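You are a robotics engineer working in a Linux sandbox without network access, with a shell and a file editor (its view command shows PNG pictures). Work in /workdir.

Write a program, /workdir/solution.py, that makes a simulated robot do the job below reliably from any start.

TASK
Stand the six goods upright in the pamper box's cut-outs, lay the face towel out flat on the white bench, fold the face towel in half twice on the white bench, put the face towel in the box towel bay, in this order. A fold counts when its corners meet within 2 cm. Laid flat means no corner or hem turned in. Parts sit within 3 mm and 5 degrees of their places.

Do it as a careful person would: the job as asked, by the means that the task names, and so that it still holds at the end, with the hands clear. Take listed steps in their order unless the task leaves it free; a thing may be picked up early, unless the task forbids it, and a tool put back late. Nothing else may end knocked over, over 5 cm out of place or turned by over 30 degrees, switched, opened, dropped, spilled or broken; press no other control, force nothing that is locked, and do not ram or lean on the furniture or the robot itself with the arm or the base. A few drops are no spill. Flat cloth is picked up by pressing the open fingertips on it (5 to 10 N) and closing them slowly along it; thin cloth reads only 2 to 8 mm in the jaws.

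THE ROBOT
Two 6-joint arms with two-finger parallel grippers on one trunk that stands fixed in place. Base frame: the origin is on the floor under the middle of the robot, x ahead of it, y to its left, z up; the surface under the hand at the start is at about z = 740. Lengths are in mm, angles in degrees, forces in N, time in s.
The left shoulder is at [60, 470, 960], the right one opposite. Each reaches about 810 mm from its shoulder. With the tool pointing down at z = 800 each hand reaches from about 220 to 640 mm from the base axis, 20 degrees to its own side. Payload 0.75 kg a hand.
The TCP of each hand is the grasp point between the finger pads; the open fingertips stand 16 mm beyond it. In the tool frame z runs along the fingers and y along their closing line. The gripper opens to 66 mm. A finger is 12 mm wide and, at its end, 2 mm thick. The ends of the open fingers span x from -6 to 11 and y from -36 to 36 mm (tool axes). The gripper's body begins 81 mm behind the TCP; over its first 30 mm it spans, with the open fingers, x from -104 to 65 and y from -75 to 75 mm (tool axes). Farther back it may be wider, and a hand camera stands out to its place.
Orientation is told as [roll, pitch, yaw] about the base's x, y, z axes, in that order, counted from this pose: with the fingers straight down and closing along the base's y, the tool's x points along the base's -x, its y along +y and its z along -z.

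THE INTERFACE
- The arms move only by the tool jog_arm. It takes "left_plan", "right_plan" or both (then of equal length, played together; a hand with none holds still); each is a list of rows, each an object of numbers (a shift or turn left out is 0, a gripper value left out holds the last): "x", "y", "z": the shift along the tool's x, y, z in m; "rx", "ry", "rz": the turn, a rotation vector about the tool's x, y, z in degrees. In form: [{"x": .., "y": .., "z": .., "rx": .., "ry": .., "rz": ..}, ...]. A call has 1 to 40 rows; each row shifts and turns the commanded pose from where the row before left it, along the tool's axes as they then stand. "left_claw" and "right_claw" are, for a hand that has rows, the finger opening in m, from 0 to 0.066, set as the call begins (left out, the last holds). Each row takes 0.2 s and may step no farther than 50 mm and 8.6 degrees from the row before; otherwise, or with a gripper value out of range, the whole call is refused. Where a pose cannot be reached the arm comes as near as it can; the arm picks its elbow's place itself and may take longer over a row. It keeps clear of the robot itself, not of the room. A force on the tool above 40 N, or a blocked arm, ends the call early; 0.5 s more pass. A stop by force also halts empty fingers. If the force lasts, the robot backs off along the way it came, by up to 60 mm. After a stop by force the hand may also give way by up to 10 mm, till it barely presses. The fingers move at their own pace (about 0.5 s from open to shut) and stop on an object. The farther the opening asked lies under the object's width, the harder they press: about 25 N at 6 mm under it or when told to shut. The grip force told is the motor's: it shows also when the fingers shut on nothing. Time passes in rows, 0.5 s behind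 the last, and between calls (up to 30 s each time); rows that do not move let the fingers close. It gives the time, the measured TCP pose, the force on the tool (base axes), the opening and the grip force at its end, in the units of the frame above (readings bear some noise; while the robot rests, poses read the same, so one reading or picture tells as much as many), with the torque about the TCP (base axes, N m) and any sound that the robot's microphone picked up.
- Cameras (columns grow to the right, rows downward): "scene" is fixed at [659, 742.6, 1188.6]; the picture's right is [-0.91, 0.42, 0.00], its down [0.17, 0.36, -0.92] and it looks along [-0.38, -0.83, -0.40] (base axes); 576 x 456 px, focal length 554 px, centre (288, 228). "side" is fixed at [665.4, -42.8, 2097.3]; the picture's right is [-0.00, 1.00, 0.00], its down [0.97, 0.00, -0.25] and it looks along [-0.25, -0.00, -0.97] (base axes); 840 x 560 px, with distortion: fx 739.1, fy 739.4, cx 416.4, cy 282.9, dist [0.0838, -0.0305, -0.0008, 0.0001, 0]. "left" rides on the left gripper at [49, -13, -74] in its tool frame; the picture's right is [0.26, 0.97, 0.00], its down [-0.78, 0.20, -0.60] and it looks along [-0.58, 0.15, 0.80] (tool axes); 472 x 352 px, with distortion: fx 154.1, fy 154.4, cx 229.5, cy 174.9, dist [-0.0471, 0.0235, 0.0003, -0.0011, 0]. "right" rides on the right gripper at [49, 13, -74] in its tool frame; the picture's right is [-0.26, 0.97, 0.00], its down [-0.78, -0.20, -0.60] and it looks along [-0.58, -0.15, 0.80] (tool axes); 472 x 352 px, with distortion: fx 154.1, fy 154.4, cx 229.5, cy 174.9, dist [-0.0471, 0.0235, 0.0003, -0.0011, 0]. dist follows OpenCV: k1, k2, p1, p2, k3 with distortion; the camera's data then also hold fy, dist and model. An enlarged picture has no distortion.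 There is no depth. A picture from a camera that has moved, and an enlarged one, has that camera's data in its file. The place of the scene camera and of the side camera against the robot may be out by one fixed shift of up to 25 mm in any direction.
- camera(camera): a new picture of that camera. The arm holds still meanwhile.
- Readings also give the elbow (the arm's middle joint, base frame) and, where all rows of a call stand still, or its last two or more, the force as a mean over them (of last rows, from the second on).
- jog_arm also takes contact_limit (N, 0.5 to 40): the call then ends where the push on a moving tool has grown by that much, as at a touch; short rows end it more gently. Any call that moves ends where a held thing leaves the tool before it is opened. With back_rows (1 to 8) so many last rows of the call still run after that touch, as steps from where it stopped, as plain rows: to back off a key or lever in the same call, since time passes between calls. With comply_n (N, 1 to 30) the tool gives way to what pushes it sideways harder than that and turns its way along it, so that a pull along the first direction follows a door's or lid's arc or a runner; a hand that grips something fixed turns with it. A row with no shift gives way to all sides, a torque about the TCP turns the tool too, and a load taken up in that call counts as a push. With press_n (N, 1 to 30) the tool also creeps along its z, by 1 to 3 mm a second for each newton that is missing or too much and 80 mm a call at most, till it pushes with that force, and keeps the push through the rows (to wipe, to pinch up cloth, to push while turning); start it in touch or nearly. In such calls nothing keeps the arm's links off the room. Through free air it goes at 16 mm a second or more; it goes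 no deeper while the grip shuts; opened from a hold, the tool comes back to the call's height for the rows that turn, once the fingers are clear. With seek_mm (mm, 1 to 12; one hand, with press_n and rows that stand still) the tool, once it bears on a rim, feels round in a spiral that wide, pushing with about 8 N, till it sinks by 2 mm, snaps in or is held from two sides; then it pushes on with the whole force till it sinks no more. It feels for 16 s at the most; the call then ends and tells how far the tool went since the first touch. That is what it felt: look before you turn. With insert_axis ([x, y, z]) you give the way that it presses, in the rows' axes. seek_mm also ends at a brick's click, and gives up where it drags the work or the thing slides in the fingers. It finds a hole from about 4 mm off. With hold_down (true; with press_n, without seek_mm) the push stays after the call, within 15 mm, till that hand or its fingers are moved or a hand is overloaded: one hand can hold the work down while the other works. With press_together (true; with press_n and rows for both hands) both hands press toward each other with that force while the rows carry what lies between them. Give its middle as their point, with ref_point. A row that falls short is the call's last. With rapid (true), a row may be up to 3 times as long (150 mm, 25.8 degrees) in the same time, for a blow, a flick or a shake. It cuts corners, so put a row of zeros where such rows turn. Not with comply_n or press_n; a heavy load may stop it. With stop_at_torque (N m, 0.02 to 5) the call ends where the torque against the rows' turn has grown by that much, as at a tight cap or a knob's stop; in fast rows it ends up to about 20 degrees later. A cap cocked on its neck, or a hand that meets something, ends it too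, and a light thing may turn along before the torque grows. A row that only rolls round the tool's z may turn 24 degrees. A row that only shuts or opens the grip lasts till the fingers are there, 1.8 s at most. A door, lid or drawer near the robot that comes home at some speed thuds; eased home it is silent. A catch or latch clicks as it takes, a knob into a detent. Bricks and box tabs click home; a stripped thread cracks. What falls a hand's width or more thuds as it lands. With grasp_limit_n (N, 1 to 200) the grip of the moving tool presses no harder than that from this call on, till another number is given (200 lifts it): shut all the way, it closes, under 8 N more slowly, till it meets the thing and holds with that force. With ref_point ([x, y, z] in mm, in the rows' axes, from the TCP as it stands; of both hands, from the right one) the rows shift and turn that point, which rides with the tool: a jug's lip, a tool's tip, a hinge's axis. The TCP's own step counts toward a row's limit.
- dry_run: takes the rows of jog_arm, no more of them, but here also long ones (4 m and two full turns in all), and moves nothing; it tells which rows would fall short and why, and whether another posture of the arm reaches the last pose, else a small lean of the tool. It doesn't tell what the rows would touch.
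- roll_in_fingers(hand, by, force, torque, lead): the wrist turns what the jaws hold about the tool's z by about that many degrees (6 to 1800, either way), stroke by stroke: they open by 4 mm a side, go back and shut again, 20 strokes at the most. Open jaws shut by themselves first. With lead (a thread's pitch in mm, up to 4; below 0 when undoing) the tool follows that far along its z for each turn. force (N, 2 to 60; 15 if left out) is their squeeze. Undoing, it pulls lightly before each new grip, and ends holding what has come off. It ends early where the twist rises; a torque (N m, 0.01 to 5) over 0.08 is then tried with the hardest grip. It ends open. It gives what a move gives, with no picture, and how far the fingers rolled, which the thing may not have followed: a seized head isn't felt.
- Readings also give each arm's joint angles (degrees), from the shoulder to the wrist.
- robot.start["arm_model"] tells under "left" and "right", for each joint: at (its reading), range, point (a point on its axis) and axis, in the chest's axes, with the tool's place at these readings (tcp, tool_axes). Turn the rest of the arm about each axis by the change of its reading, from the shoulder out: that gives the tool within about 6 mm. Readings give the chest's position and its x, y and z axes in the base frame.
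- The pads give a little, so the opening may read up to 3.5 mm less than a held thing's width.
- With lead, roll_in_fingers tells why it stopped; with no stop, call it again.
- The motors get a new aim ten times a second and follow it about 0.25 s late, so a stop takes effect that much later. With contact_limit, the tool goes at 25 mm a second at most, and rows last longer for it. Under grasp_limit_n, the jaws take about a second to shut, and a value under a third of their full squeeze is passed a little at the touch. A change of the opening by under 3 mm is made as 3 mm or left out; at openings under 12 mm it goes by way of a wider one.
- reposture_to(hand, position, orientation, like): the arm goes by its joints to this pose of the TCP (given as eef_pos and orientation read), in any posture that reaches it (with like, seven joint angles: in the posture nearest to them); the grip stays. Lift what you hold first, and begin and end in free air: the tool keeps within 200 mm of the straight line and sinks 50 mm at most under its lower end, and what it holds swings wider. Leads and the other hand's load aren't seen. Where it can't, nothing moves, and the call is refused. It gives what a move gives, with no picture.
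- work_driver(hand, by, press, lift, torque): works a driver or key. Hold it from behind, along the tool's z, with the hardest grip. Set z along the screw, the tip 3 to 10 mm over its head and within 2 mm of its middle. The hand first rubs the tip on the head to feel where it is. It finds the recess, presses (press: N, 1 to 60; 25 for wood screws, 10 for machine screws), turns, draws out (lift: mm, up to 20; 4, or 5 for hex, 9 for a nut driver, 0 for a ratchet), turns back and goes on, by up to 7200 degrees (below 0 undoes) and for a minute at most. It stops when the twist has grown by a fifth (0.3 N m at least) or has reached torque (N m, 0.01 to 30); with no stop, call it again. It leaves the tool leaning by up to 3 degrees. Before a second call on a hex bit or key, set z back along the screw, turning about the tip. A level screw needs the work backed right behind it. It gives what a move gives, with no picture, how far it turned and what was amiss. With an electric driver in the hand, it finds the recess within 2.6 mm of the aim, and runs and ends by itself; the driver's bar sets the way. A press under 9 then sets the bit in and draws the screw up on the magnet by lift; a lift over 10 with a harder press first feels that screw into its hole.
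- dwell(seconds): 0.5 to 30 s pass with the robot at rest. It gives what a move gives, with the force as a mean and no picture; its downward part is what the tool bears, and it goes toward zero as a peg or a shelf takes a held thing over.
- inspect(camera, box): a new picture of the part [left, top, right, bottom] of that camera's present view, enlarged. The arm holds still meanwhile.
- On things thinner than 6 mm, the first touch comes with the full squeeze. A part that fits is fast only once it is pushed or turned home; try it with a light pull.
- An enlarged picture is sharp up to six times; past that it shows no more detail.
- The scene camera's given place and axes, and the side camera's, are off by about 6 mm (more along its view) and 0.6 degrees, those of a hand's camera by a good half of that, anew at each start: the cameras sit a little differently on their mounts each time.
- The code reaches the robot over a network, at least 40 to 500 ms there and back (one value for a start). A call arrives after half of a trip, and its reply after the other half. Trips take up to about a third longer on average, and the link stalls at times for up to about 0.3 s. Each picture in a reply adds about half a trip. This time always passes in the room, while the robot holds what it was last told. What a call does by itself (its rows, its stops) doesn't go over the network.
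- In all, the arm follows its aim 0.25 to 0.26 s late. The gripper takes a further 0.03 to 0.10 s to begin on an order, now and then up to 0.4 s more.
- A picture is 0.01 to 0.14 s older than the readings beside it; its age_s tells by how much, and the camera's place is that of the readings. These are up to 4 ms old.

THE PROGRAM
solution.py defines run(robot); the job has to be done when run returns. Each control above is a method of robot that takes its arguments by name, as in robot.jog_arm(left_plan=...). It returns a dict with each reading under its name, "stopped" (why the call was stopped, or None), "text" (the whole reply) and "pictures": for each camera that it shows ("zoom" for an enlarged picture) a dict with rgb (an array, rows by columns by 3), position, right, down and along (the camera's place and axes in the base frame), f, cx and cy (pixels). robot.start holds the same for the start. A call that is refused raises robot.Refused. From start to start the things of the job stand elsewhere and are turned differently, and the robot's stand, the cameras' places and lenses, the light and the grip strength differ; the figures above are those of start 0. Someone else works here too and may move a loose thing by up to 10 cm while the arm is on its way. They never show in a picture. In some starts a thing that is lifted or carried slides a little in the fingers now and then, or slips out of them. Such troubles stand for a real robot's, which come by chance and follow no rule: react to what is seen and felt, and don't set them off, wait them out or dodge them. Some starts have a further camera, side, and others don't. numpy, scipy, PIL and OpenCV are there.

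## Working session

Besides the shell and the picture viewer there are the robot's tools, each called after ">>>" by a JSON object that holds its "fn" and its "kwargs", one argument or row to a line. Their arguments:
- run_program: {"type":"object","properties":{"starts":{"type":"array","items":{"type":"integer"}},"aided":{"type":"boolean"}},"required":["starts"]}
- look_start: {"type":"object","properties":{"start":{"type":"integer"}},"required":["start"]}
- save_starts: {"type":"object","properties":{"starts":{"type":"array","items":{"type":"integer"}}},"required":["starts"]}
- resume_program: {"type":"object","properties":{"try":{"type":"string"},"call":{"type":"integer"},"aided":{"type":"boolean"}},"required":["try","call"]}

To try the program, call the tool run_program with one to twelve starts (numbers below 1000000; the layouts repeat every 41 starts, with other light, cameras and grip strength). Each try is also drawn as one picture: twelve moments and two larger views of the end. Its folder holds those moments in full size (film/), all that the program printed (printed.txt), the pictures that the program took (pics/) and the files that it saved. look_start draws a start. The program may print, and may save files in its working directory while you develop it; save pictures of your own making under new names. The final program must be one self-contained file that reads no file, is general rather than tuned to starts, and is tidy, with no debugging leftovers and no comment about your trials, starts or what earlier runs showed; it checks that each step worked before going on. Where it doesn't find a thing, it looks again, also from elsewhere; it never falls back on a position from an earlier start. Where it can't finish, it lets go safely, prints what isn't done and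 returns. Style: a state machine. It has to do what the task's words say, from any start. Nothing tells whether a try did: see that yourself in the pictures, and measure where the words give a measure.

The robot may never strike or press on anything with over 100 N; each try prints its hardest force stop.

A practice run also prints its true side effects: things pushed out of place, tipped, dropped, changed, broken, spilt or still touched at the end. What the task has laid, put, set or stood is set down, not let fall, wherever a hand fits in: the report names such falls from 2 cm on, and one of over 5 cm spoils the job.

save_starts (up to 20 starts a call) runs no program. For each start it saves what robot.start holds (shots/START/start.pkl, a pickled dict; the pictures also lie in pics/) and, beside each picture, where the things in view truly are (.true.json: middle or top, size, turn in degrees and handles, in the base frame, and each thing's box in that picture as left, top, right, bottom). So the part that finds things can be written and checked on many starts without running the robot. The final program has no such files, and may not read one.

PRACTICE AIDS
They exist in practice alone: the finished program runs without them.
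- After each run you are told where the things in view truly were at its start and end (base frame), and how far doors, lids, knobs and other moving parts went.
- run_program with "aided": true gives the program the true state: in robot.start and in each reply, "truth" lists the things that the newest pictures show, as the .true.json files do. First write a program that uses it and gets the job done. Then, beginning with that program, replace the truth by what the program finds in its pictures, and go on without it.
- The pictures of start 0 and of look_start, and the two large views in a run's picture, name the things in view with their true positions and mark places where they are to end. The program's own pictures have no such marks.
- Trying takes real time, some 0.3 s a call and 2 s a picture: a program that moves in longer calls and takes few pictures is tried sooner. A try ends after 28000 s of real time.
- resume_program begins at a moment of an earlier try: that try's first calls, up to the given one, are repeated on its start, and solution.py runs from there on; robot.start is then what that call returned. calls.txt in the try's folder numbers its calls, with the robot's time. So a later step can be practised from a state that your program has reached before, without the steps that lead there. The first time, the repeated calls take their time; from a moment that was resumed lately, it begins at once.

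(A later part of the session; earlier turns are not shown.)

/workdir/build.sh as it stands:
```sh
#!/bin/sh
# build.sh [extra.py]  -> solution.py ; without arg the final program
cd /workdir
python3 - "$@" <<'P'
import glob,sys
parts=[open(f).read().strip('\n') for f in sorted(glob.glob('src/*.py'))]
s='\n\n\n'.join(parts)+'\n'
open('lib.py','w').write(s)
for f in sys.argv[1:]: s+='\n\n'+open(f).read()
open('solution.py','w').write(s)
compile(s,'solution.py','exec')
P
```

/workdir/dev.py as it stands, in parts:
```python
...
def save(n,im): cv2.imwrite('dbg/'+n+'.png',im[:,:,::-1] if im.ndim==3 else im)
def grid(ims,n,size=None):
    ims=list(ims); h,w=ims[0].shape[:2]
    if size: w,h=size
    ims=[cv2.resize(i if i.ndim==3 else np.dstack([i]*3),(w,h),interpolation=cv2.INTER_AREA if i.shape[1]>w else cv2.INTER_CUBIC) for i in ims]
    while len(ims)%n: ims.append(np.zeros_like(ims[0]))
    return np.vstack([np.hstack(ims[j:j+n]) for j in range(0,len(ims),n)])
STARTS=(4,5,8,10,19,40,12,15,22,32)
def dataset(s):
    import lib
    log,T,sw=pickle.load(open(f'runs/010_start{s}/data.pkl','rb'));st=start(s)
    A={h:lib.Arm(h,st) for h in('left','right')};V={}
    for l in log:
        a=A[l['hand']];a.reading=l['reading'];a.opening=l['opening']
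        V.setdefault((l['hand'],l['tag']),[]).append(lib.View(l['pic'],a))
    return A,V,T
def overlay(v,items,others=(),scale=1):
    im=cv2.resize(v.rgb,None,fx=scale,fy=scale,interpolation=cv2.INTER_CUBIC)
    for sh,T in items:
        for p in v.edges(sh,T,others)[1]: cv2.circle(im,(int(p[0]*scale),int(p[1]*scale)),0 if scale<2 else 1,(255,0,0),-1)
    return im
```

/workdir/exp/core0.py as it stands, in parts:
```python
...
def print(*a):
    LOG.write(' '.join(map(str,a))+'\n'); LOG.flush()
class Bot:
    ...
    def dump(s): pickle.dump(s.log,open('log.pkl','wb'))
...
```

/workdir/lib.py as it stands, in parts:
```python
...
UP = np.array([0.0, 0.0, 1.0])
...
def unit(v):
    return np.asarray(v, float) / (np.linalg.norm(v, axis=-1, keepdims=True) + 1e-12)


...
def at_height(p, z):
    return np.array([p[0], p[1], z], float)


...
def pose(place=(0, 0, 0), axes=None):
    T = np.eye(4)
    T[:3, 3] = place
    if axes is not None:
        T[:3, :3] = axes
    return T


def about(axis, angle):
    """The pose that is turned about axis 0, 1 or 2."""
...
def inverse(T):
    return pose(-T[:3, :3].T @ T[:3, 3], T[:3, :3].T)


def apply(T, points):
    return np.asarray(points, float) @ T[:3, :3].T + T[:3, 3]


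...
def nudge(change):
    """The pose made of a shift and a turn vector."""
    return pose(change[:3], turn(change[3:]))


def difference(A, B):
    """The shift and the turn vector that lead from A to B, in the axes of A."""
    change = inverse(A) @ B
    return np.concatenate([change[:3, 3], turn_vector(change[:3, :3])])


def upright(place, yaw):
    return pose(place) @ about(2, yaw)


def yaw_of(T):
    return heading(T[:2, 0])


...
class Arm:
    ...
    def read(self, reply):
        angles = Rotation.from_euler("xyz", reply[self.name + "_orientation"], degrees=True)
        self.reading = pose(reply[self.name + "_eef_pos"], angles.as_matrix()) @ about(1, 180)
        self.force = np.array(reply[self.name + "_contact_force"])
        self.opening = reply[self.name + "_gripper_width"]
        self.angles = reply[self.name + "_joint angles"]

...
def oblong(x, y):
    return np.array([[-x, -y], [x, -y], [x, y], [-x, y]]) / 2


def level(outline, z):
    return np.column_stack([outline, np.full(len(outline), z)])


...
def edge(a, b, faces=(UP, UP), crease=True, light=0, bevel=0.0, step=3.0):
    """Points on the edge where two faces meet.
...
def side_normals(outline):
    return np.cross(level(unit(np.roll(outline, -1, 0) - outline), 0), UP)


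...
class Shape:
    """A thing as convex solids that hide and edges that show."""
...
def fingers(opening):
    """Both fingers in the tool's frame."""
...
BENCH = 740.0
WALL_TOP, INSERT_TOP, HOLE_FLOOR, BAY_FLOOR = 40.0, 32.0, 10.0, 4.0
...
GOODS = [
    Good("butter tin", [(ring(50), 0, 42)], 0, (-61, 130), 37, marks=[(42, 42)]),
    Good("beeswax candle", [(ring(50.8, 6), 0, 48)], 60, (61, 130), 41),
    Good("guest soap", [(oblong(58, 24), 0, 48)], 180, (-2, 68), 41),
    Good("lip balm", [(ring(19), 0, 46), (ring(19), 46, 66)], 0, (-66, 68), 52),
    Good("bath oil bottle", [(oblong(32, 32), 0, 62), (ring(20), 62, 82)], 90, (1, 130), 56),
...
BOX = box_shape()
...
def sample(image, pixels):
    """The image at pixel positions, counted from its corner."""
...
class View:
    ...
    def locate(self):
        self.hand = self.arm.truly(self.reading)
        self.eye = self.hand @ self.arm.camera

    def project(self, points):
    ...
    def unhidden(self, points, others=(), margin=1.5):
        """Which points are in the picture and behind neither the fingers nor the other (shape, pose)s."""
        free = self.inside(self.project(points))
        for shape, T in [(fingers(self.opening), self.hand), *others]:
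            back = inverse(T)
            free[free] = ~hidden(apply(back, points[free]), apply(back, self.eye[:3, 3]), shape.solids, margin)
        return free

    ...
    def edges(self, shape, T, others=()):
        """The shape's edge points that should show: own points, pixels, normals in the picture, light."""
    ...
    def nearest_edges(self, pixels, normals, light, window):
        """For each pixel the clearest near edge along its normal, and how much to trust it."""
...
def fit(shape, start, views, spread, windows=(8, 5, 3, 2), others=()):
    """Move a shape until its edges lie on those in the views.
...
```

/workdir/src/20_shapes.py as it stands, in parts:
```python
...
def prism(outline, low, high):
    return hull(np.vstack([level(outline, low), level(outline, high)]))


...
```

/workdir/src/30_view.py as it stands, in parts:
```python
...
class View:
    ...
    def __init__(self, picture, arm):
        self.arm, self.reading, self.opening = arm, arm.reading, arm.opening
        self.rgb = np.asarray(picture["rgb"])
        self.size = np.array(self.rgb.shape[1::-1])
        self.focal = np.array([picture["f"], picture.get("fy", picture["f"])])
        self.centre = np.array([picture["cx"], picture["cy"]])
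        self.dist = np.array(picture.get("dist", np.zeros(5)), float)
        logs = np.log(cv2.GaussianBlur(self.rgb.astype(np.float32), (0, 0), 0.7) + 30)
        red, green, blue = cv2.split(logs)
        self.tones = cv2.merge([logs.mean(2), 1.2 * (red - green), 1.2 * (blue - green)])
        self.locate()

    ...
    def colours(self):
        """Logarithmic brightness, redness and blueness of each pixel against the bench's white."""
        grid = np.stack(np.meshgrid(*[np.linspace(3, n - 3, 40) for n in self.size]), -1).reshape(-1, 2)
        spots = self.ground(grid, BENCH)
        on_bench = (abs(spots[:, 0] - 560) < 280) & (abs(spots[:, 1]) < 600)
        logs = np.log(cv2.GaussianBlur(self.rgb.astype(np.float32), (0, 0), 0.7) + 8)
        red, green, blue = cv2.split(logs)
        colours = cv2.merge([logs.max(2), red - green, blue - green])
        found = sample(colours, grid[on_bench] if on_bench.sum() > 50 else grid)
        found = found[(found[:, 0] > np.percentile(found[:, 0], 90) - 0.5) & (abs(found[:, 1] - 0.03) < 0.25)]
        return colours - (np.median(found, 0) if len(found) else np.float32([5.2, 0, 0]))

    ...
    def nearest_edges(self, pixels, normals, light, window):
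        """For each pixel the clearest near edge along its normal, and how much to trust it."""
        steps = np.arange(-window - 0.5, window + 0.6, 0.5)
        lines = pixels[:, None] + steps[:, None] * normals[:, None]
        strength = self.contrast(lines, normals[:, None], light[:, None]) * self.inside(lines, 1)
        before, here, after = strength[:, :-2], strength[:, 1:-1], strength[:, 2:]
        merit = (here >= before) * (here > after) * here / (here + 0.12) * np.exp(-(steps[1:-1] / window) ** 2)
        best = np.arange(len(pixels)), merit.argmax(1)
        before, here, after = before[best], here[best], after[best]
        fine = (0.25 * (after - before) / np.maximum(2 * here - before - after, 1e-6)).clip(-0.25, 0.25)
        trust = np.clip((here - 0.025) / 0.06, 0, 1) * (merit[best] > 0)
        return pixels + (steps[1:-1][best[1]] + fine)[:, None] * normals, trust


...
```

View /workdir/dbg/a.png

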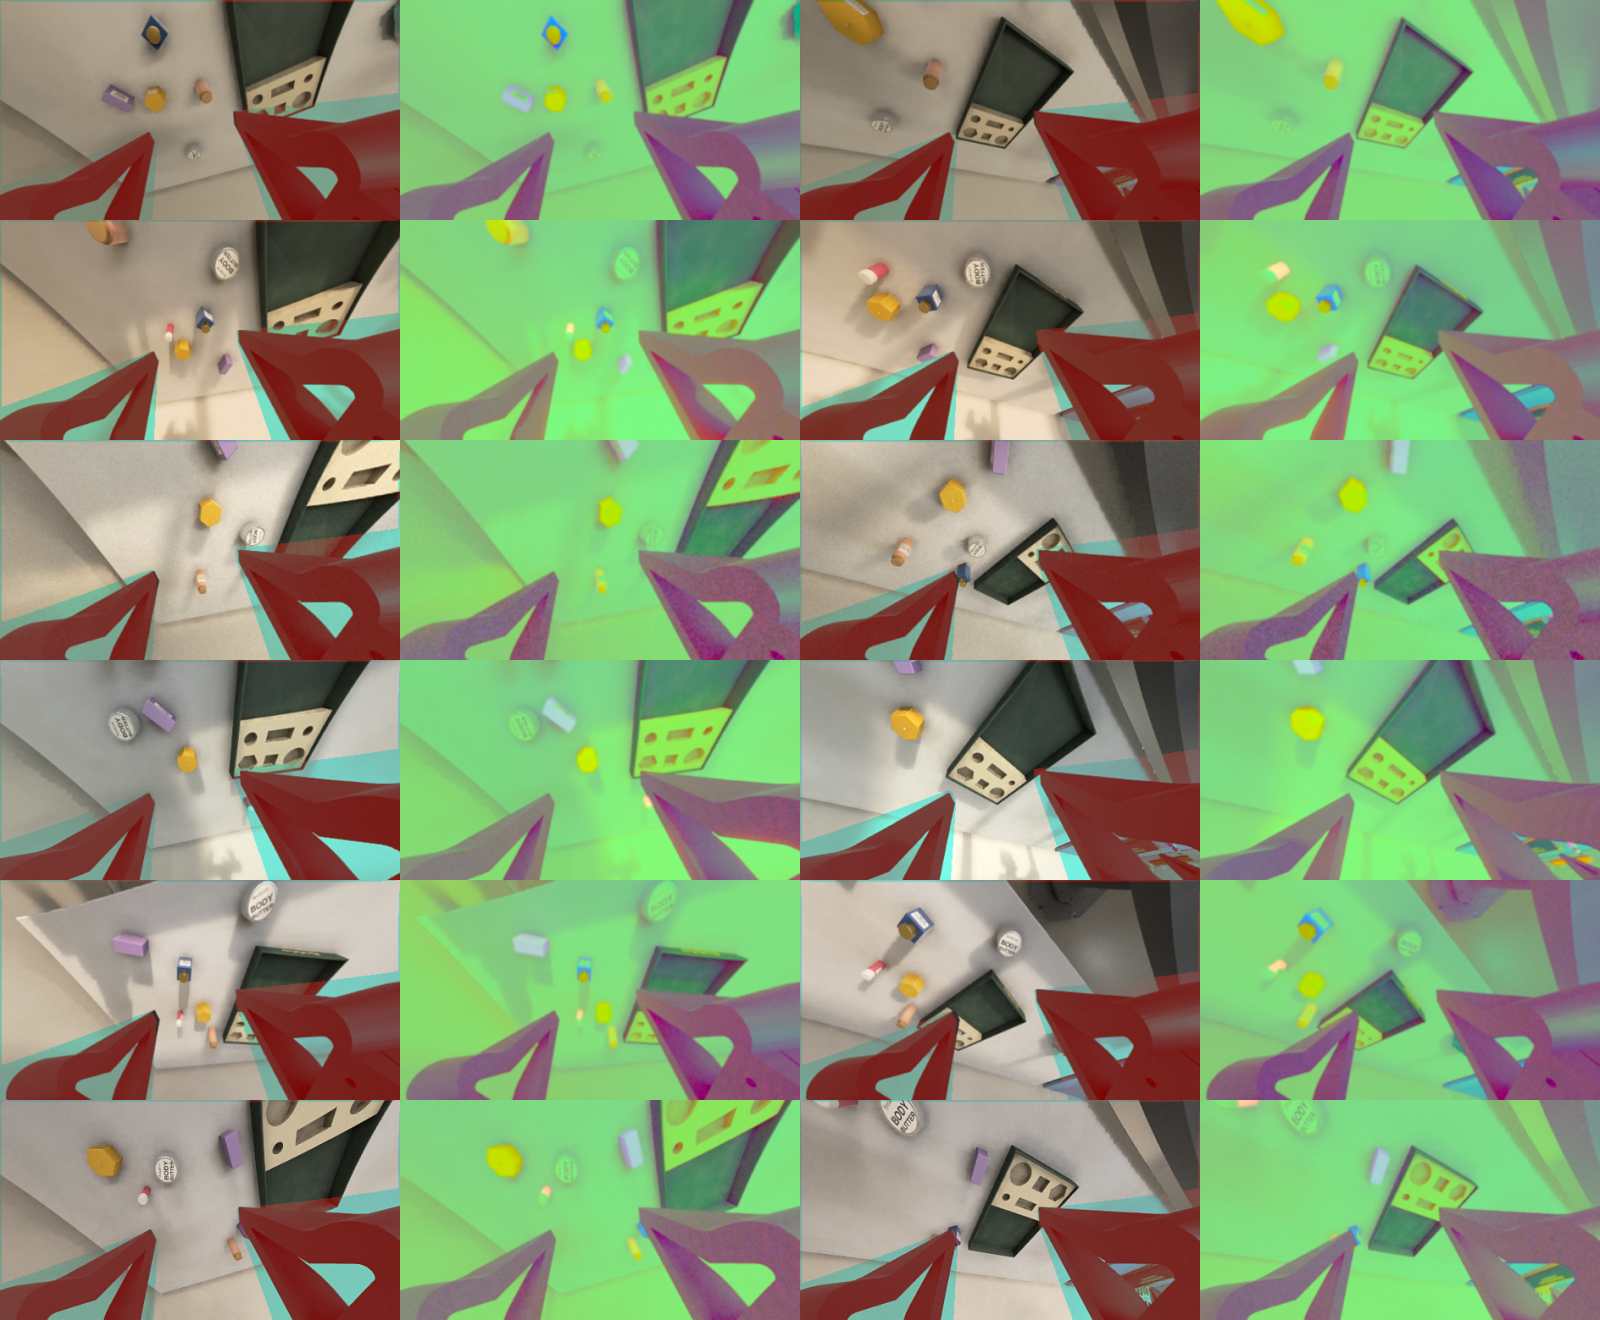

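```bash
cd /workdir && cat > src/40_find.py <<'E'

# ------------------------------------------------------------------ finding the box and the goods

ON_BENCH = (1, 1, 0, 0, 0, 1)


class Chart:
    """A grid over part of the bench, with x down its rows and y along its columns."""

    def __init__(self, low, high, cell):
        self.low, self.cell = np.array(low, float), cell
        axes = [np.arange(a, b, cell) for a, b in zip(low, high)]
        self.spots = np.stack(np.meshgrid(*axes, indexing="ij"), -1)

    def paint(self, view, image, z, others=()):
        """The image as it would lie at height z, and the cells that the view shows."""
        points = level(self.spots.reshape(-1, 2), z)
        shown = view.unhidden(points, others) & (unit(points - view.eye[:3, 3])[:, 2] < -0.4)
        return sample(image, view.project(points).reshape(self.spots.shape)), shown.reshape(self.spots.shape[:2])


def fit_camera(arm, views):
    """Find how the hand camera sits on its mount, from the fingers in its pictures."""
    view = views[0]
    mount = np.zeros(6)
    told = arm.camera
    for window in (14, 8, 4, 2, 2):
        matches = []
        for view in views:
            points, pixels, normals, light = view.edges(fingers(view.opening), view.hand, None)
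            matches.append((view, points, normals, *view.nearest_edges(pixels, normals, light, window)))

        def misses(mount):
            arm.camera = told @ nudge(mount)
            for view in views:
                view.locate()
            found = [((v.project(apply(v.hand, p)) - at) * n).sum(1) * trust for v, p, n, at, trust in matches]
            return np.concatenate([np.concatenate(found) / len(views), mount / [3, 3, 6, 0.3, 0.3, 0.3]])

        mount = least_squares(misses, mount, loss="cauchy", f_scale=window / 6).x
        misses(mount)
    return fit(fingers(view.opening), view.hand, [view], [1e-3] * 6, (2,), None)[1]


def box_guesses(views, count=4):
    """Likely poses of the box, from where the bench is green and where it is cream."""
    chart = Chart((100, -750), (950, 750), 6)
    green, cream, seen = np.zeros((3, *chart.spots.shape[:2]), np.float32)
    for view in views:
        colours, shown = chart.paint(view, view.colours, BENCH + 25)
        bright, red, blue = cv2.split(colours)
        green += shown * (red < -0.04) * (blue < 0.05) * ((bright < -0.6) | (red < -0.3))
        cream += shown * (bright > -0.6) * (blue < -0.07) * (abs(red) < 0.2)
        seen += shown
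    green, cream = green / np.maximum(seen, 1), cream / np.maximum(seen, 1)
    plain = (seen > 0) - green
    spots = level(Chart((-210, -210), (211, 211), 6).spots.reshape(-1, 2), 0)
    scores = []
    for yaw in range(0, 360, 6):
        x, y, _ = apply(about(2, -yaw), spots).T.reshape(3, 71, 71)
        box = (abs(x) < 100) & (abs(y) < 165)
        bay, insert = box & (y < 33), (abs(x) < 90) & (abs(y - 97) < 56)
        around = (abs(x) < 125) & (abs(y) < 190) & ~box
        parts = (green, 1.0 * bay - insert - around + 2.0 * (box & ~bay & ~insert)), (plain, -1.0 * bay), (cream, insert)
        scores.append(sum(cv2.filter2D(a, -1, np.float32(k), borderType=cv2.BORDER_CONSTANT) for a, k in parts))
    scores, guesses = np.array(scores), []
    for _ in range(count):
        k, i, j = np.unravel_index(scores.argmax(), scores.shape)
        if scores[k, i, j] > 150:
            guesses.append(upright([*chart.spots[i, j], BENCH], 6 * k))
        scores[np.arange(k - 3, k + 4) % 60, max(i - 8, 0):i + 9, max(j - 8, 0):j + 9] = 0
    return guesses


def sight_box(view, guess, doubt, others=()):
    """The box's pose as one view has it when the arm's readings may be `doubt` degrees off, or None."""
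    best = (None, 0.0, 0)
    tilts = [(0, 0)] + [(a, b) for a in (-doubt, doubt) for b in (-doubt, doubt)] * (doubt > 1.5)
    for pitch, yaw in tilts:
        start = view.eye @ nudge([0, 0, 0, pitch, yaw, 0]) @ inverse(view.eye) @ guess
        found = fit(BOX, start, [view], np.array([8, 8, 6, 1.5, 1.5, 2]) * doubt, (16, 12, 8, 5, 3, 2, 2), others)
        best = max(best, found, key=lambda result: result[1] * result[2])
        if best[1] > 0.8:
            break
    return best[0] if best[1] > 0.62 and best[2] > 110 else None


def fit_joints(sightings, box):
    """Find the joints' offsets and the box's pose from (view, box in the camera's frame) pairs."""
    arms = list({view.arm.name: view.arm for view, _ in sightings}.values())
    insert = pose([0, 80, INSERT_TOP])
    spread = np.array([0.5, 0.5, 0.8, 0.2, 0.2, 0.12])

    def misses(x):
        for arm, offsets in zip(arms, x[3:].reshape(-1, 6)):
            arm.offsets = offsets.copy()
        for view, _ in sightings:
            view.locate()
        true = upright([x[0], x[1], BENCH], x[2]) @ insert
        found = [difference(true, view.eye @ seen @ insert) / spread for view, seen in sightings]
        return np.concatenate([*found, x[3:] / 2.5])

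    x = np.concatenate([box[:2, 3], [yaw_of(box)], *[arm.offsets for arm in arms]])
    x = least_squares(misses, x, loss="soft_l1").x
    return upright([x[0], x[1], BENCH], x[2]), misses(x)[:6 * len(sightings)].reshape(-1, 6)
E
cat > d4.py <<'E'
from dev import *
from lib import *
import time
out={}
for s in STARTS:
    A,V,T=dataset(s);t0=time.time()
    q=[fit_camera(A[h],V[h,'survey']+V[h,'fingers'][1:3]) for h in A]
    for vs in V.values():
        for v in vs: v.locate()
    tb=upright(at_height(T['box']['centre'],740),T['box']['yaw'])
    G=box_guesses([V['right','survey'][3]]);g=G[0]
    S=[];ok=''
    for v in V['right','calib']+V['right','survey']+V['left','survey']:
        b=sight_box(v,g,3.5);ok+='x' if b is not None else '.'
        if b is not None: S.append((v,inverse(v.eye)@b))
    box,m=fit_joints(S,g)
    print(s,np.round(q,2),difference(tb,g)[[0,1,5]].round(),ok,difference(tb,box)[[0,1,5]].round(1),np.sqrt((m**2).mean(0)).round(1),A['right'].offsets.round(1),round(time.time()-t0,1))
    out[s]={h:(a.camera,a.offsets) for h,a in A.items()},box
pickle.dump(out,open('dbg/cal.pkl','wb'))
E
./build.sh; python3 d4.py
```

```text
4 [0.97 1.  ] [ 33. -11.  -1.] xxxxx.xxx...x [-13.6   5.3   0.7] [2.6 3.5 0.5 4.8 0.9 1.8] [-0.3  1.  -2.9  4.6 -0.2 -0.6] 1.8
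5 [0.89 1.  ] [ 16. -17.   3.] xxxxx.x.x.x.x [-17.4 -11.3   1.7] [4.5 4.2 2.  3.9 2.2 1.9] [ 2.4 -0.1 -1.1 -0.8 -0.3  2.2] 1.6
8 [1. 1.] [ -4. -26.  -2.] xxxxx.xxx...x [-4.8 -0.6  0.5] [2.2 3.7 1.2 4.4 2.1 2.8] [ 1.   0.9 -2.1 -1.4  1.5  1.4] 2.2
10 [1. 1.] [-23. -25.   2.] xxx.xxx.xxx.x [ 8.1 -3.6  0.3] [4.  4.3 3.4 5.1 3.  2.6] [-0.4  0.3 -0.8  2.7  0.1 -3.4] 2.2
19 [0.92 1.  ] [ 10. -15.  -3.] x.xxxxxxx.x.x [-3.8 -0.8  0.1] [2.1 2.2 1.7 5.8 5.5 4.2] [-0.3  0.5 -1.6  1.8  0.6  0.4] 2.1
40 [0.82 1.  ] [ -9. -19.   4.] xxxxxxx.x...x [-4.3 -2.8 -0.3] [4.  9.6 5.7 2.2 5.3 2.1] [ 1.   0.3 -1.6 -1.7  2.  -2.5] 2.2
12 [0.94 1.  ] [-9. -8.  7.] xxxxx.xxx.x.x [15.6 11.   2.5] [3.9 2.8 2.8 2.  1.5 1.1] [ 1.5  0.2 -0.8  1.4 -0.5  1. ] 1.6
15 [0.93 0.97] [-7.  1.  8.] xxxxxxx.x...x [ 0.1 -5.7  0.6] [4.5 3.8 3.9 5.3 3.6 2.8] [-0.7 -0.9  1.2  2.  -1.9  4.9] 1.4
22 [0.97 0.94] [  6. -37.  -3.] xxxxx.x.x.x.x [ 6.9 17.6  1.8] [3.9 3.7 4.1 3.4 4.4 2.5] [ 2.6 -0.3  0.3 -3.2  1.9 -2.2] 2.2
32 [1.   0.98] [22. -1.  1.] xxxxx.x.x.x.x [-8.4 -1.9  0.4] [3.5 1.8 1.8 3.5 3.  2. ] [ 0.4  0.7 -2.2  0.6  1.1 -1.4] 1.5
```

```bash
cd /workdir && cat > d5.py <<'E'
from dev import *
from lib import *
import sys
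s=int(sys.argv[1]);A,V,T=dataset(s)
q=[fit_camera(A[h],V[h,'survey']+V[h,'fingers'][1:3]) for h in A]
for vs in V.values():
    for v in vs: v.locate()
g=box_guesses([V['right','survey'][3]])[0]
S=[];ims=[];Q=[]
for v in V['right','calib']+V['right','survey']+V['left','survey']:
    b=sight_box(v,g,3.5)
    if b is not None:
        S.append((v,inverse(v.eye)@b));ims.append(overlay(v,[(BOX,b)],scale=2)[:400,100:844]);Q.append(fit(BOX,b,[v],[1e-3]*6,(2,))[1:])
box,m=fit_joints(S,g)
for r,q in zip(m,Q): print(r.round(1),np.round(q,2))
save('a',grid(ims[:6],2))
E
rm -f dbg/a.png; python3 d5.py 8
```

```text
[ 4.2 -7.1  1.3 -0.3 -1.1  2. ] [  0.72 338.  ]
[-0.8  0.3 -1.7  2.3  2.8 -3.7] [  0.76 244.  ]
[ 4.   0.9  0.5 -1.4 -4.3 -0.3] [  0.72 201.  ]
[ 0.3 -2.2  0.   0.7  0.9  2.8] [  0.68 357.  ]
[-0.2  7.  -1.6  3.2  0.6 -1. ] [  0.79 454.  ]
[-0.4  0.1  0.2 -3.  -3.1  1. ] [  0.63 139.  ]
[-0.2 -3.3  1.2 12.2 -0.2 -6.4] [  0.67 188.  ]
[-2.7  1.8 -1.8  1.5  0.1  0.3] [  0.77 454.  ]
[ 0.1 -0.   0.1  0.   0.4  0.1] [  0.72 386.  ]
```

View /workdir/dbg/a.png

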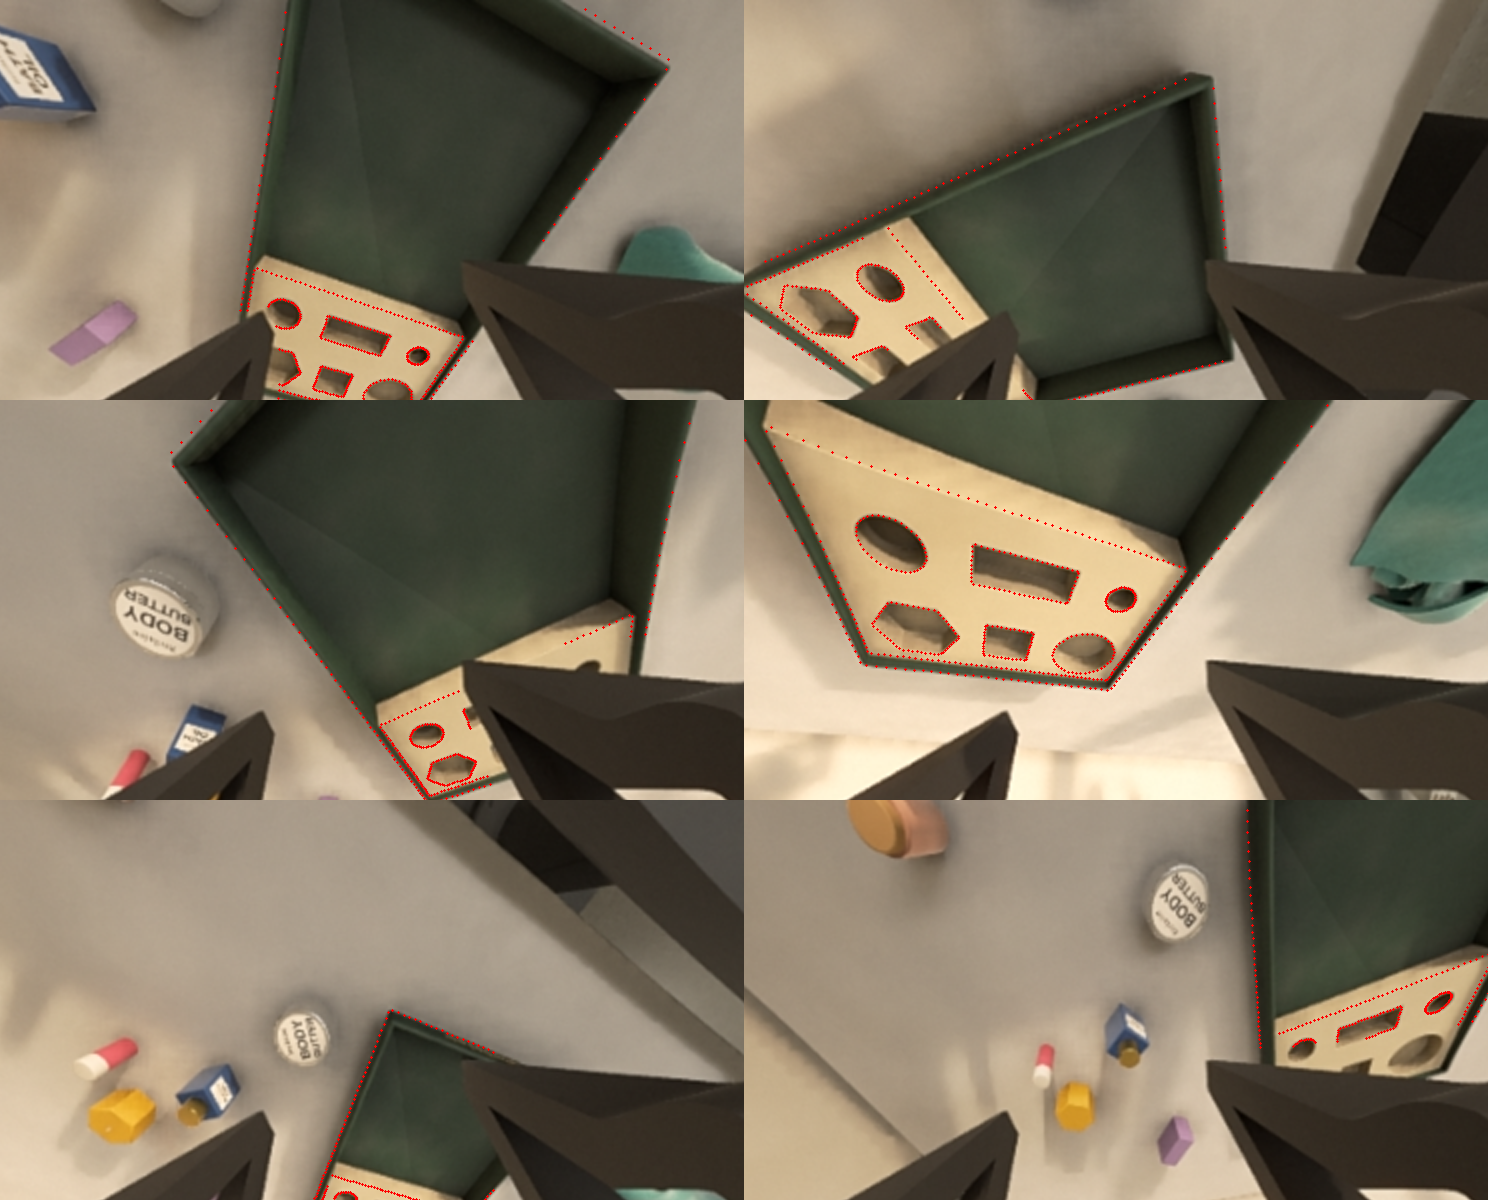

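```bash
cd /workdir && python3 - <<'E'
s=open('/workdir/src/30_view.py').read()
a=s.index('        logs = np.log(cv2.GaussianBlur(self.rgb.astype(np.float32), (0, 0), 0.7) + 30)');b=s.index('        self.locate()')
s=s[:a]+'''        self.smooth = cv2.GaussianBlur(self.rgb.astype(np.float32), (0, 0), 0.6)
        white = cv2.GaussianBlur(cv2.dilate(self.smooth.max(2), np.ones((25, 25))), (0, 0), 10) + 20
        red, green, blue = cv2.split(self.smooth / white[..., None])
        self.tones = cv2.merge([(red + green + blue) / 3, 1.5 * (red - green), 1.5 * (blue - green)])
'''+s[b:]
s=s.replace('logs = np.log(cv2.GaussianBlur(self.rgb.astype(np.float32), (0, 0), 0.7) + 8)','logs = np.log(self.smooth + 8)')
s=s.replace('here / (here + 0.12)','here / (here + 0.1)').replace('(here - 0.025) / 0.06','(here - 0.02) / 0.04')
open('/workdir/src/30_view.py','w').write(s)
E
./build.sh
cat > d6.py <<'E'
from dev import *
from lib import *
import lib
def boxm(q,base=None):
    W,L,H,t,zi,yi,zb=q[:7];hq=q[7:].reshape(6,3)
    outer, inner = oblong(W,L), oblong(W-2*t,L-2*t)
    insert=np.array([[-W/2+t,yi],[W/2-t,yi],[W/2-t,L/2-t],[-W/2+t,L/2-t]])
    def R(o,z,cap=1,side=1,n=30,sel=range(99),**k):
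        c=level(o,z)
        return np.vstack([edge(a,b,(cap*UP,side*m),step=np.linalg.norm(a-b)/n,**k) for i,(a,b,m) in enumerate(zip(c,np.roll(c,-1,0),side_normals(o))) if i in sel])
    E=[R(outer,H,crease=False,light=1),R(outer,0,cap=-1,crease=False,light=1),R(np.array([[-W/2+t,45],[W/2-t,45],*insert[2:]]),H,side=-1,sel=(1,2,3),crease=False,light=1),
       R(insert,zi,sel=(1,2,3),light=-1),R(insert,zi,sel=(0,),crease=False,light=-1),R(insert,zb,cap=-1,sel=(0,),crease=False,light=-1)]
    for g,(x,y,c) in zip(GOODS,hq):
        o=g.outline*(1+c/abs(g.outline).max(0))+[x,y];E.append(R(o,zi,side=-1,light=-1,n=1 if len(o)>9 else 8))
    sh=Shape(BOX.solids[:4],E);sh.grp=np.concatenate([[k]*len(e) for k,e in enumerate(E)]);return sh
q=np.r_[200,330,40,4,32,31,4,np.concatenate([[*g.seat[:2,3],.8] for g in GOODS])]
lib.BOX=boxm(q)
D=[]
for s in STARTS:
    A,V,T=dataset(s)
    g=box_guesses([V['right','survey'][3]])[0]
    for v in V['right','calib']+V['right','survey'][3:]+V['right','surveyz'][3::2]:
        b=sight_box(v,g,3.5)
        if b is not None:
            f=fit(lib.BOX,b,[v],[1e-3]*6,(2,))
            if f[2]>200: D.append([v,b,f[1]])
print(len(D),np.round([d[2] for d in D],2))
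for win in (3,2,2):
    sh=boxm(q);E=sh.edges[:,:3];JJ=np.zeros((len(q),len(q)));Jr=np.zeros(len(q));G=[]
    dE=[(boxm(q+.01*e).edges[:,:3]-E)/.01 for e in np.eye(len(q))]
    for d in D:
        v=d[0];d[1],d[2],_=fit(sh,d[1],[v],[20,20,20,5,5,5],(win,2,2));T=d[1]
        p,px,n,l=v.edges(sh,T);idx=np.array([np.argmin(((E-x)**2).sum(1)) for x in p]);f,t=v.nearest_edges(px,n,l,win)
        m=lambda P,T:((v.project(apply(T,P))-f)*n).sum(1)
        r=m(p,T);Jp=np.transpose([(m(p,T@nudge(.01*e))-r)/.01 for e in np.eye(6)]);Jq=np.transpose([(m(p+.01*e[idx],T)-r)/.01 for e in dE])
        w=np.sqrt(t/(1+(r/.5)**2));Jp*=w[:,None];Jq*=w[:,None];Jq-=Jp@np.linalg.lstsq(Jp,Jq,rcond=None)[0]
        JJ+=Jq.T@Jq;Jr+=Jq.T@(w*r);G.append(np.c_[sh.grp[idx],r*l,t])
    pr=np.full(len(q),.01);pr[1]=1e6
    q=q-np.linalg.solve(JJ+np.diag(pr),Jr);G=np.vstack(G)
    print(q[:7].round(2),q[7:].round(2).tolist(),np.mean([d[2] for d in D]).round(3))
for k in range(12):
    g=G[G[:,0]==k];print(k,len(g),np.percentile(g[g[:,2]>.5,1],[16,50,84]).round(2),(g[:,2]>.5).mean().round(2))
E
time python3 d6.py
```

```text
63 [0.88 0.85 0.88 0.87 0.97 0.97 0.83 0.89 0.9  0.87 0.88 0.9  0.81 0.84
 0.78 0.81 0.8  0.88 0.88 0.81 0.88 0.93 0.8  0.9  0.8  0.74 0.83 0.82
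 0.89 0.9  0.85 0.87 0.84 0.9  0.96 0.82 0.78 0.94 0.91 0.88 0.92 0.86
 0.82 0.76 0.92 0.85 0.87 0.95 0.88 0.72 0.83 0.88 0.86 0.97 0.87 0.87
 0.85 0.91 0.87 0.96 0.97 0.78 0.85]
[200.87 330.    37.57   4.15  30.28  31.89   3.14] [-61.04, 129.13, 0.86, 61.18, 129.04, 0.78, -1.98, 66.87, 0.72, -66.12, 66.92, 0.64, 1.08, 129.09, 0.73, 65.23, 66.95, 0.72] 0.867
[201.08 330.    37.32   4.14  30.57  31.82   3.4 ] [-61.13, 128.64, 0.87, 61.23, 128.58, 0.77, -2.03, 66.24, 0.73, -66.21, 66.29, 0.6, 1.03, 128.59, 0.73, 65.29, 66.34, 0.72] 0.933
[200.73 330.    37.25   4.06  30.73  31.47   3.58] [-61.07, 128.0, 0.81, 61.17, 127.95, 0.74, -2.03, 65.69, 0.7, -66.14, 65.74, 0.57, 1.02, 127.93, 0.67, 65.21, 65.77, 0.69] 0.949
0 849 [-0.26 -0.02  0.18] 1.0
1 1597 [-0.17  0.01  0.22] 0.97
2 431 [-0.11  0.13  0.44] 0.92
3 2773 [-0.07  0.08  0.46] 1.0
4 524 [-0.09  0.02  0.14] 1.0
5 964 [-0.18 -0.03  0.13] 1.0
6 1951 [-0.13  0.1   0.39] 0.95
7 2241 [-0.15  0.06  0.34] 0.97
8 1851 [-0.13  0.02  0.22] 0.99
9 2032 [-0.13  0.1   0.37] 1.0
10 1583 [-0.16  0.05  0.3 ] 0.99
11 2228 [-0.12  0.07  0.31] 0.99
real	0m15.551s
user	0m19.675s
sys	0m0.456s
```

```bash
cd /workdir && sed -i 's/for win in (3,2,2):/for win in (5,4,3,3,2,2,2,2,2,2):/; s/^print(len(D).*/print(len(D))/' d6.py && cat >> d6.py <<'E'
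save('a',grid([overlay(d[0],[(boxm(q),d[1])],scale=3)[:600,250:1150] for d in (D[3],D[14],D[23],D[30])],2))
E
rm -f dbg/a.png; python3 d6.py | tail -16
```

```text
[200.59 330.    36.71   4.25  30.32  30.86   3.33] [-60.93, 127.2, 0.78, 61.04, 127.1, 0.68, -2.0, 65.0, 0.65, -65.96, 65.02, 0.53, 1.01, 127.1, 0.65, 65.08, 65.06, 0.66] 0.97
[200.58 330.    36.68   4.25  30.32  30.86   3.33] [-60.92, 127.2, 0.78, 61.04, 127.09, 0.68, -2.0, 65.0, 0.65, -65.95, 65.02, 0.53, 1.01, 127.1, 0.65, 65.08, 65.06, 0.66] 0.97
[200.59 330.    36.69   4.25  30.31  30.85   3.33] [-60.93, 127.19, 0.78, 61.04, 127.09, 0.68, -1.99, 65.0, 0.65, -65.95, 65.01, 0.53, 1.01, 127.1, 0.65, 65.08, 65.06, 0.66] 0.97
[200.57 330.    36.68   4.25  30.32  30.86   3.33] [-60.92, 127.19, 0.78, 61.04, 127.09, 0.68, -1.99, 65.0, 0.65, -65.95, 65.02, 0.53, 1.01, 127.1, 0.65, 65.08, 65.06, 0.66] 0.97
0 526 [-0.16  0.01  0.16] 1.0
1 1624 [-0.11  0.01  0.17] 0.98
2 667 [-0.16  0.04  0.26] 0.94
3 2769 [-0.1   0.03  0.17] 1.0
4 525 [-0.03  0.05  0.18] 1.0
5 967 [-0.12  0.01  0.16] 1.0
6 1952 [-0.14  0.06  0.33] 0.95
7 2241 [-0.13  0.06  0.32] 0.97
8 1851 [-0.12  0.01  0.19] 0.99
9 2032 [-0.16  0.08  0.35] 1.0
10 1584 [-0.15  0.03  0.26] 0.99
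11 2230 [-0.12  0.07  0.3 ] 0.99
```

View /workdir/dbg/a.png

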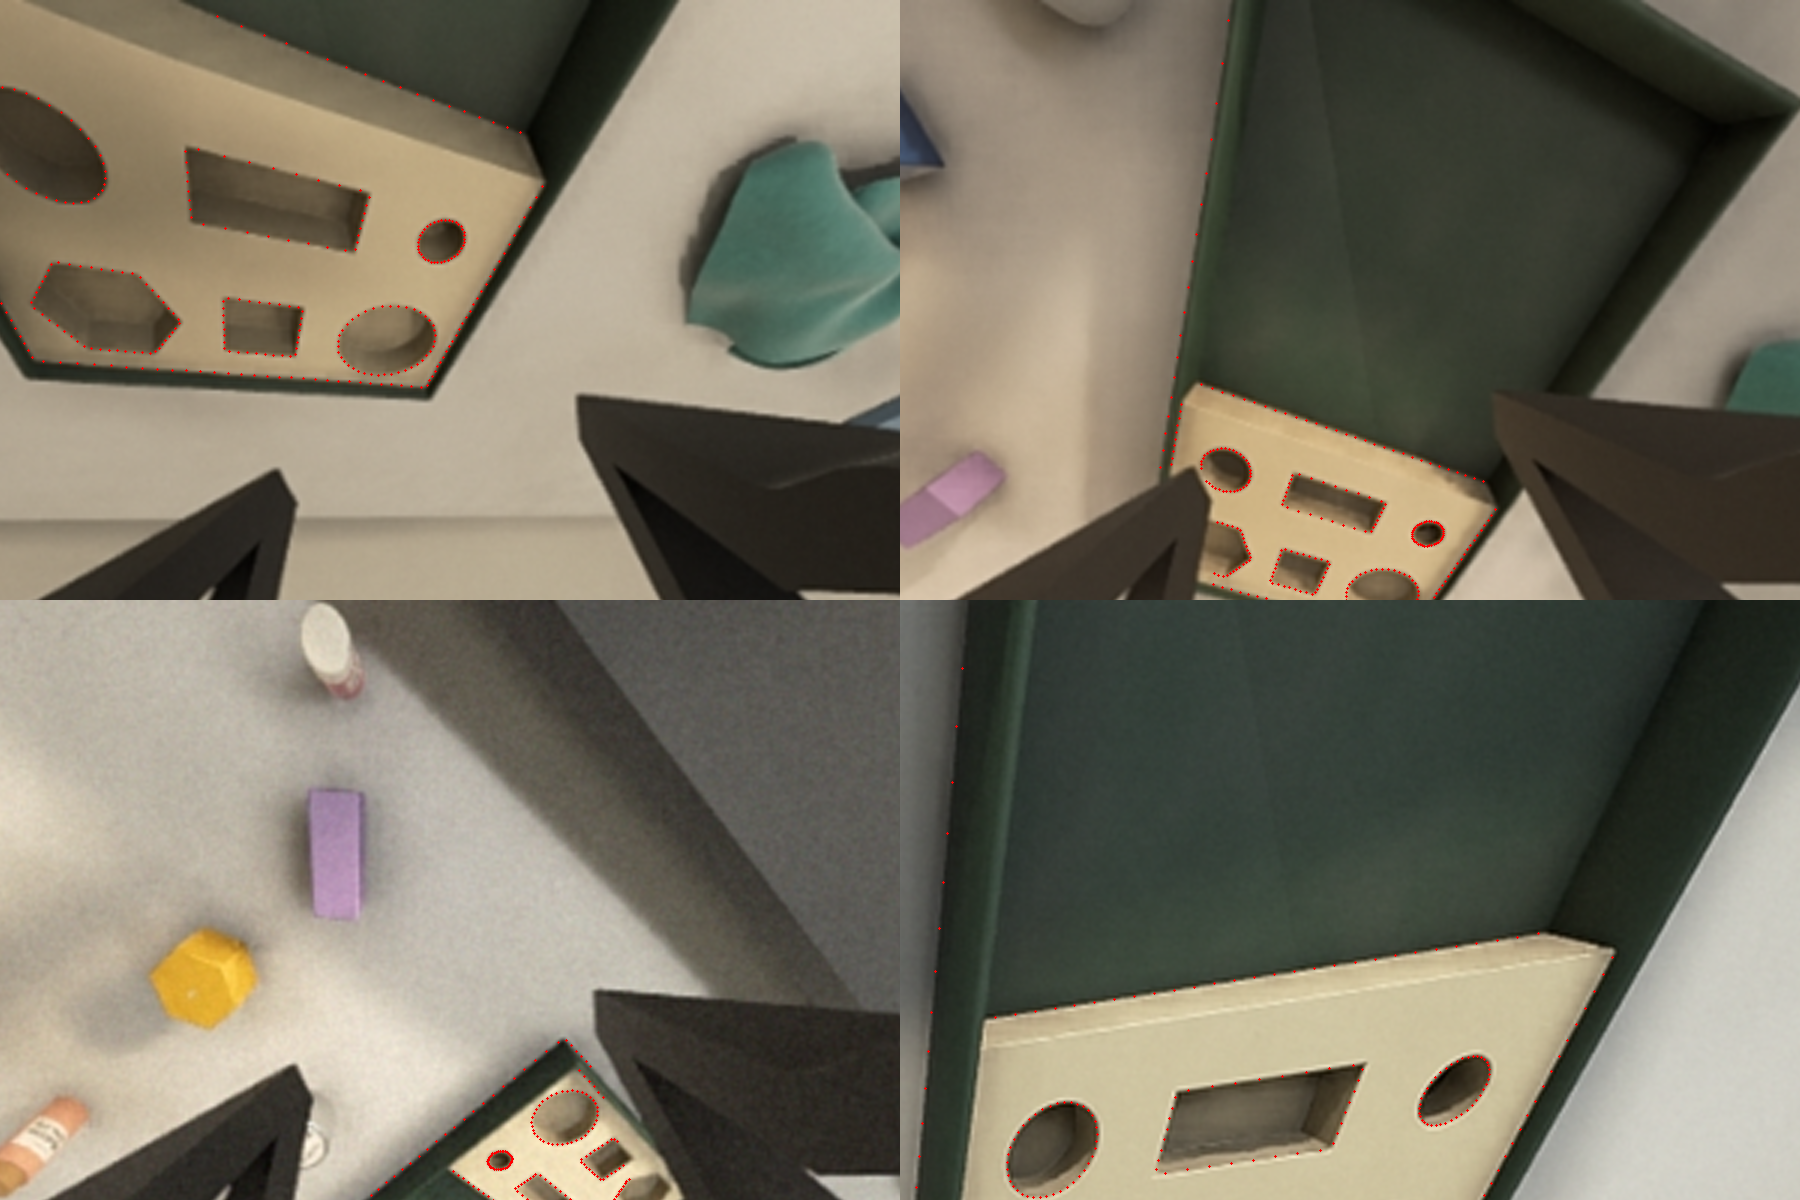

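```bash
cd /workdir && python3 - <<'E'
s=open('d6.py').read()
s=s.replace("sh=Shape(BOX.solids[:4],E)","sh=Shape([prism(oblong(3.5, 330) + [x, 0], 1, H-1) for x in (-98, 98)]+[prism(oblong(200, 3.5) + [0, y], 1, H-1) for y in (-163, 163)]+[prism(insert,0,zi)],E)")
s=s.replace("R(outer,H,crease=False,light=1)","R(outer,H,crease=False,light=1,bevel=BV)").replace("sel=(1,2,3),crease=False,light=1)","sel=(1,2,3),crease=False,light=1,bevel=BV)").replace("cap=-1,crease=False,light=1)","cap=-1,crease=False,light=1,bevel=BV)")
s=s.replace("def boxm","import sys;BV=float(sys.argv[1])\ndef boxm")
s=s.replace("q=np.r_[200,330,40,4,32,31,4,np.concatenate([[*g.seat[:2,3],.8] for g in GOODS])]","q=np.r_[200,330,39,4,31,31,4,np.concatenate([[*g.seat[:2,3]-[0,3],.7] for g in GOODS])]")
s=s.replace("(5,4,3,3,2,2,2,2,2,2)","(4,3,2,2)").replace("idx=np.array([np.argmin(((E-x)**2).sum(1)) for x in p])","idx=np.argmin(((E[None]-p[:,None])**2).sum(2),1)")
open('d6.py','w').write(s)
E
python3 d6.py 0 | tail -13 | head -7 & python3 d6.py 1.5 | tail -13 | head -7; wait
```

```text
[200.31 330.    38.82   4.28  31.31  31.02   4.28] [-60.9, 127.18, 0.76, 60.95, 127.05, 0.65, -2.05, 65.15, 0.64, -65.94, 65.19, 0.55, 0.98, 127.08, 0.64, 64.96, 65.18, 0.66] 0.969
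0 3401 [-0.19 -0.    0.21] 1.0
1 1792 [-0.12  0.03  0.2 ] 0.98
2 1591 [-0.13  0.08  0.3 ] 0.97
3 3271 [-0.17  0.02  0.18] 0.98
4 641 [-0.05  0.07  0.21] 1.0
5 1022 [-0.12  0.01  0.16] 1.0
[200.28 330.    36.88   4.19  30.19  31.05   3.13] [-60.9, 127.24, 0.76, 60.95, 127.11, 0.65, -2.06, 65.19, 0.64, -65.96, 65.22, 0.53, 0.98, 127.13, 0.64, 64.97, 65.23, 0.66] 0.968
0 3392 [-0.21 -0.01  0.21] 1.0
1 1774 [-0.12  0.03  0.2 ] 0.98
2 1571 [-0.09  0.11  0.33] 0.97
3 3306 [-0.21  0.    0.16] 0.98
4 613 [-0.05  0.07  0.21] 0.99
5 1024 [-0.11  0.01  0.17] 1.0
```

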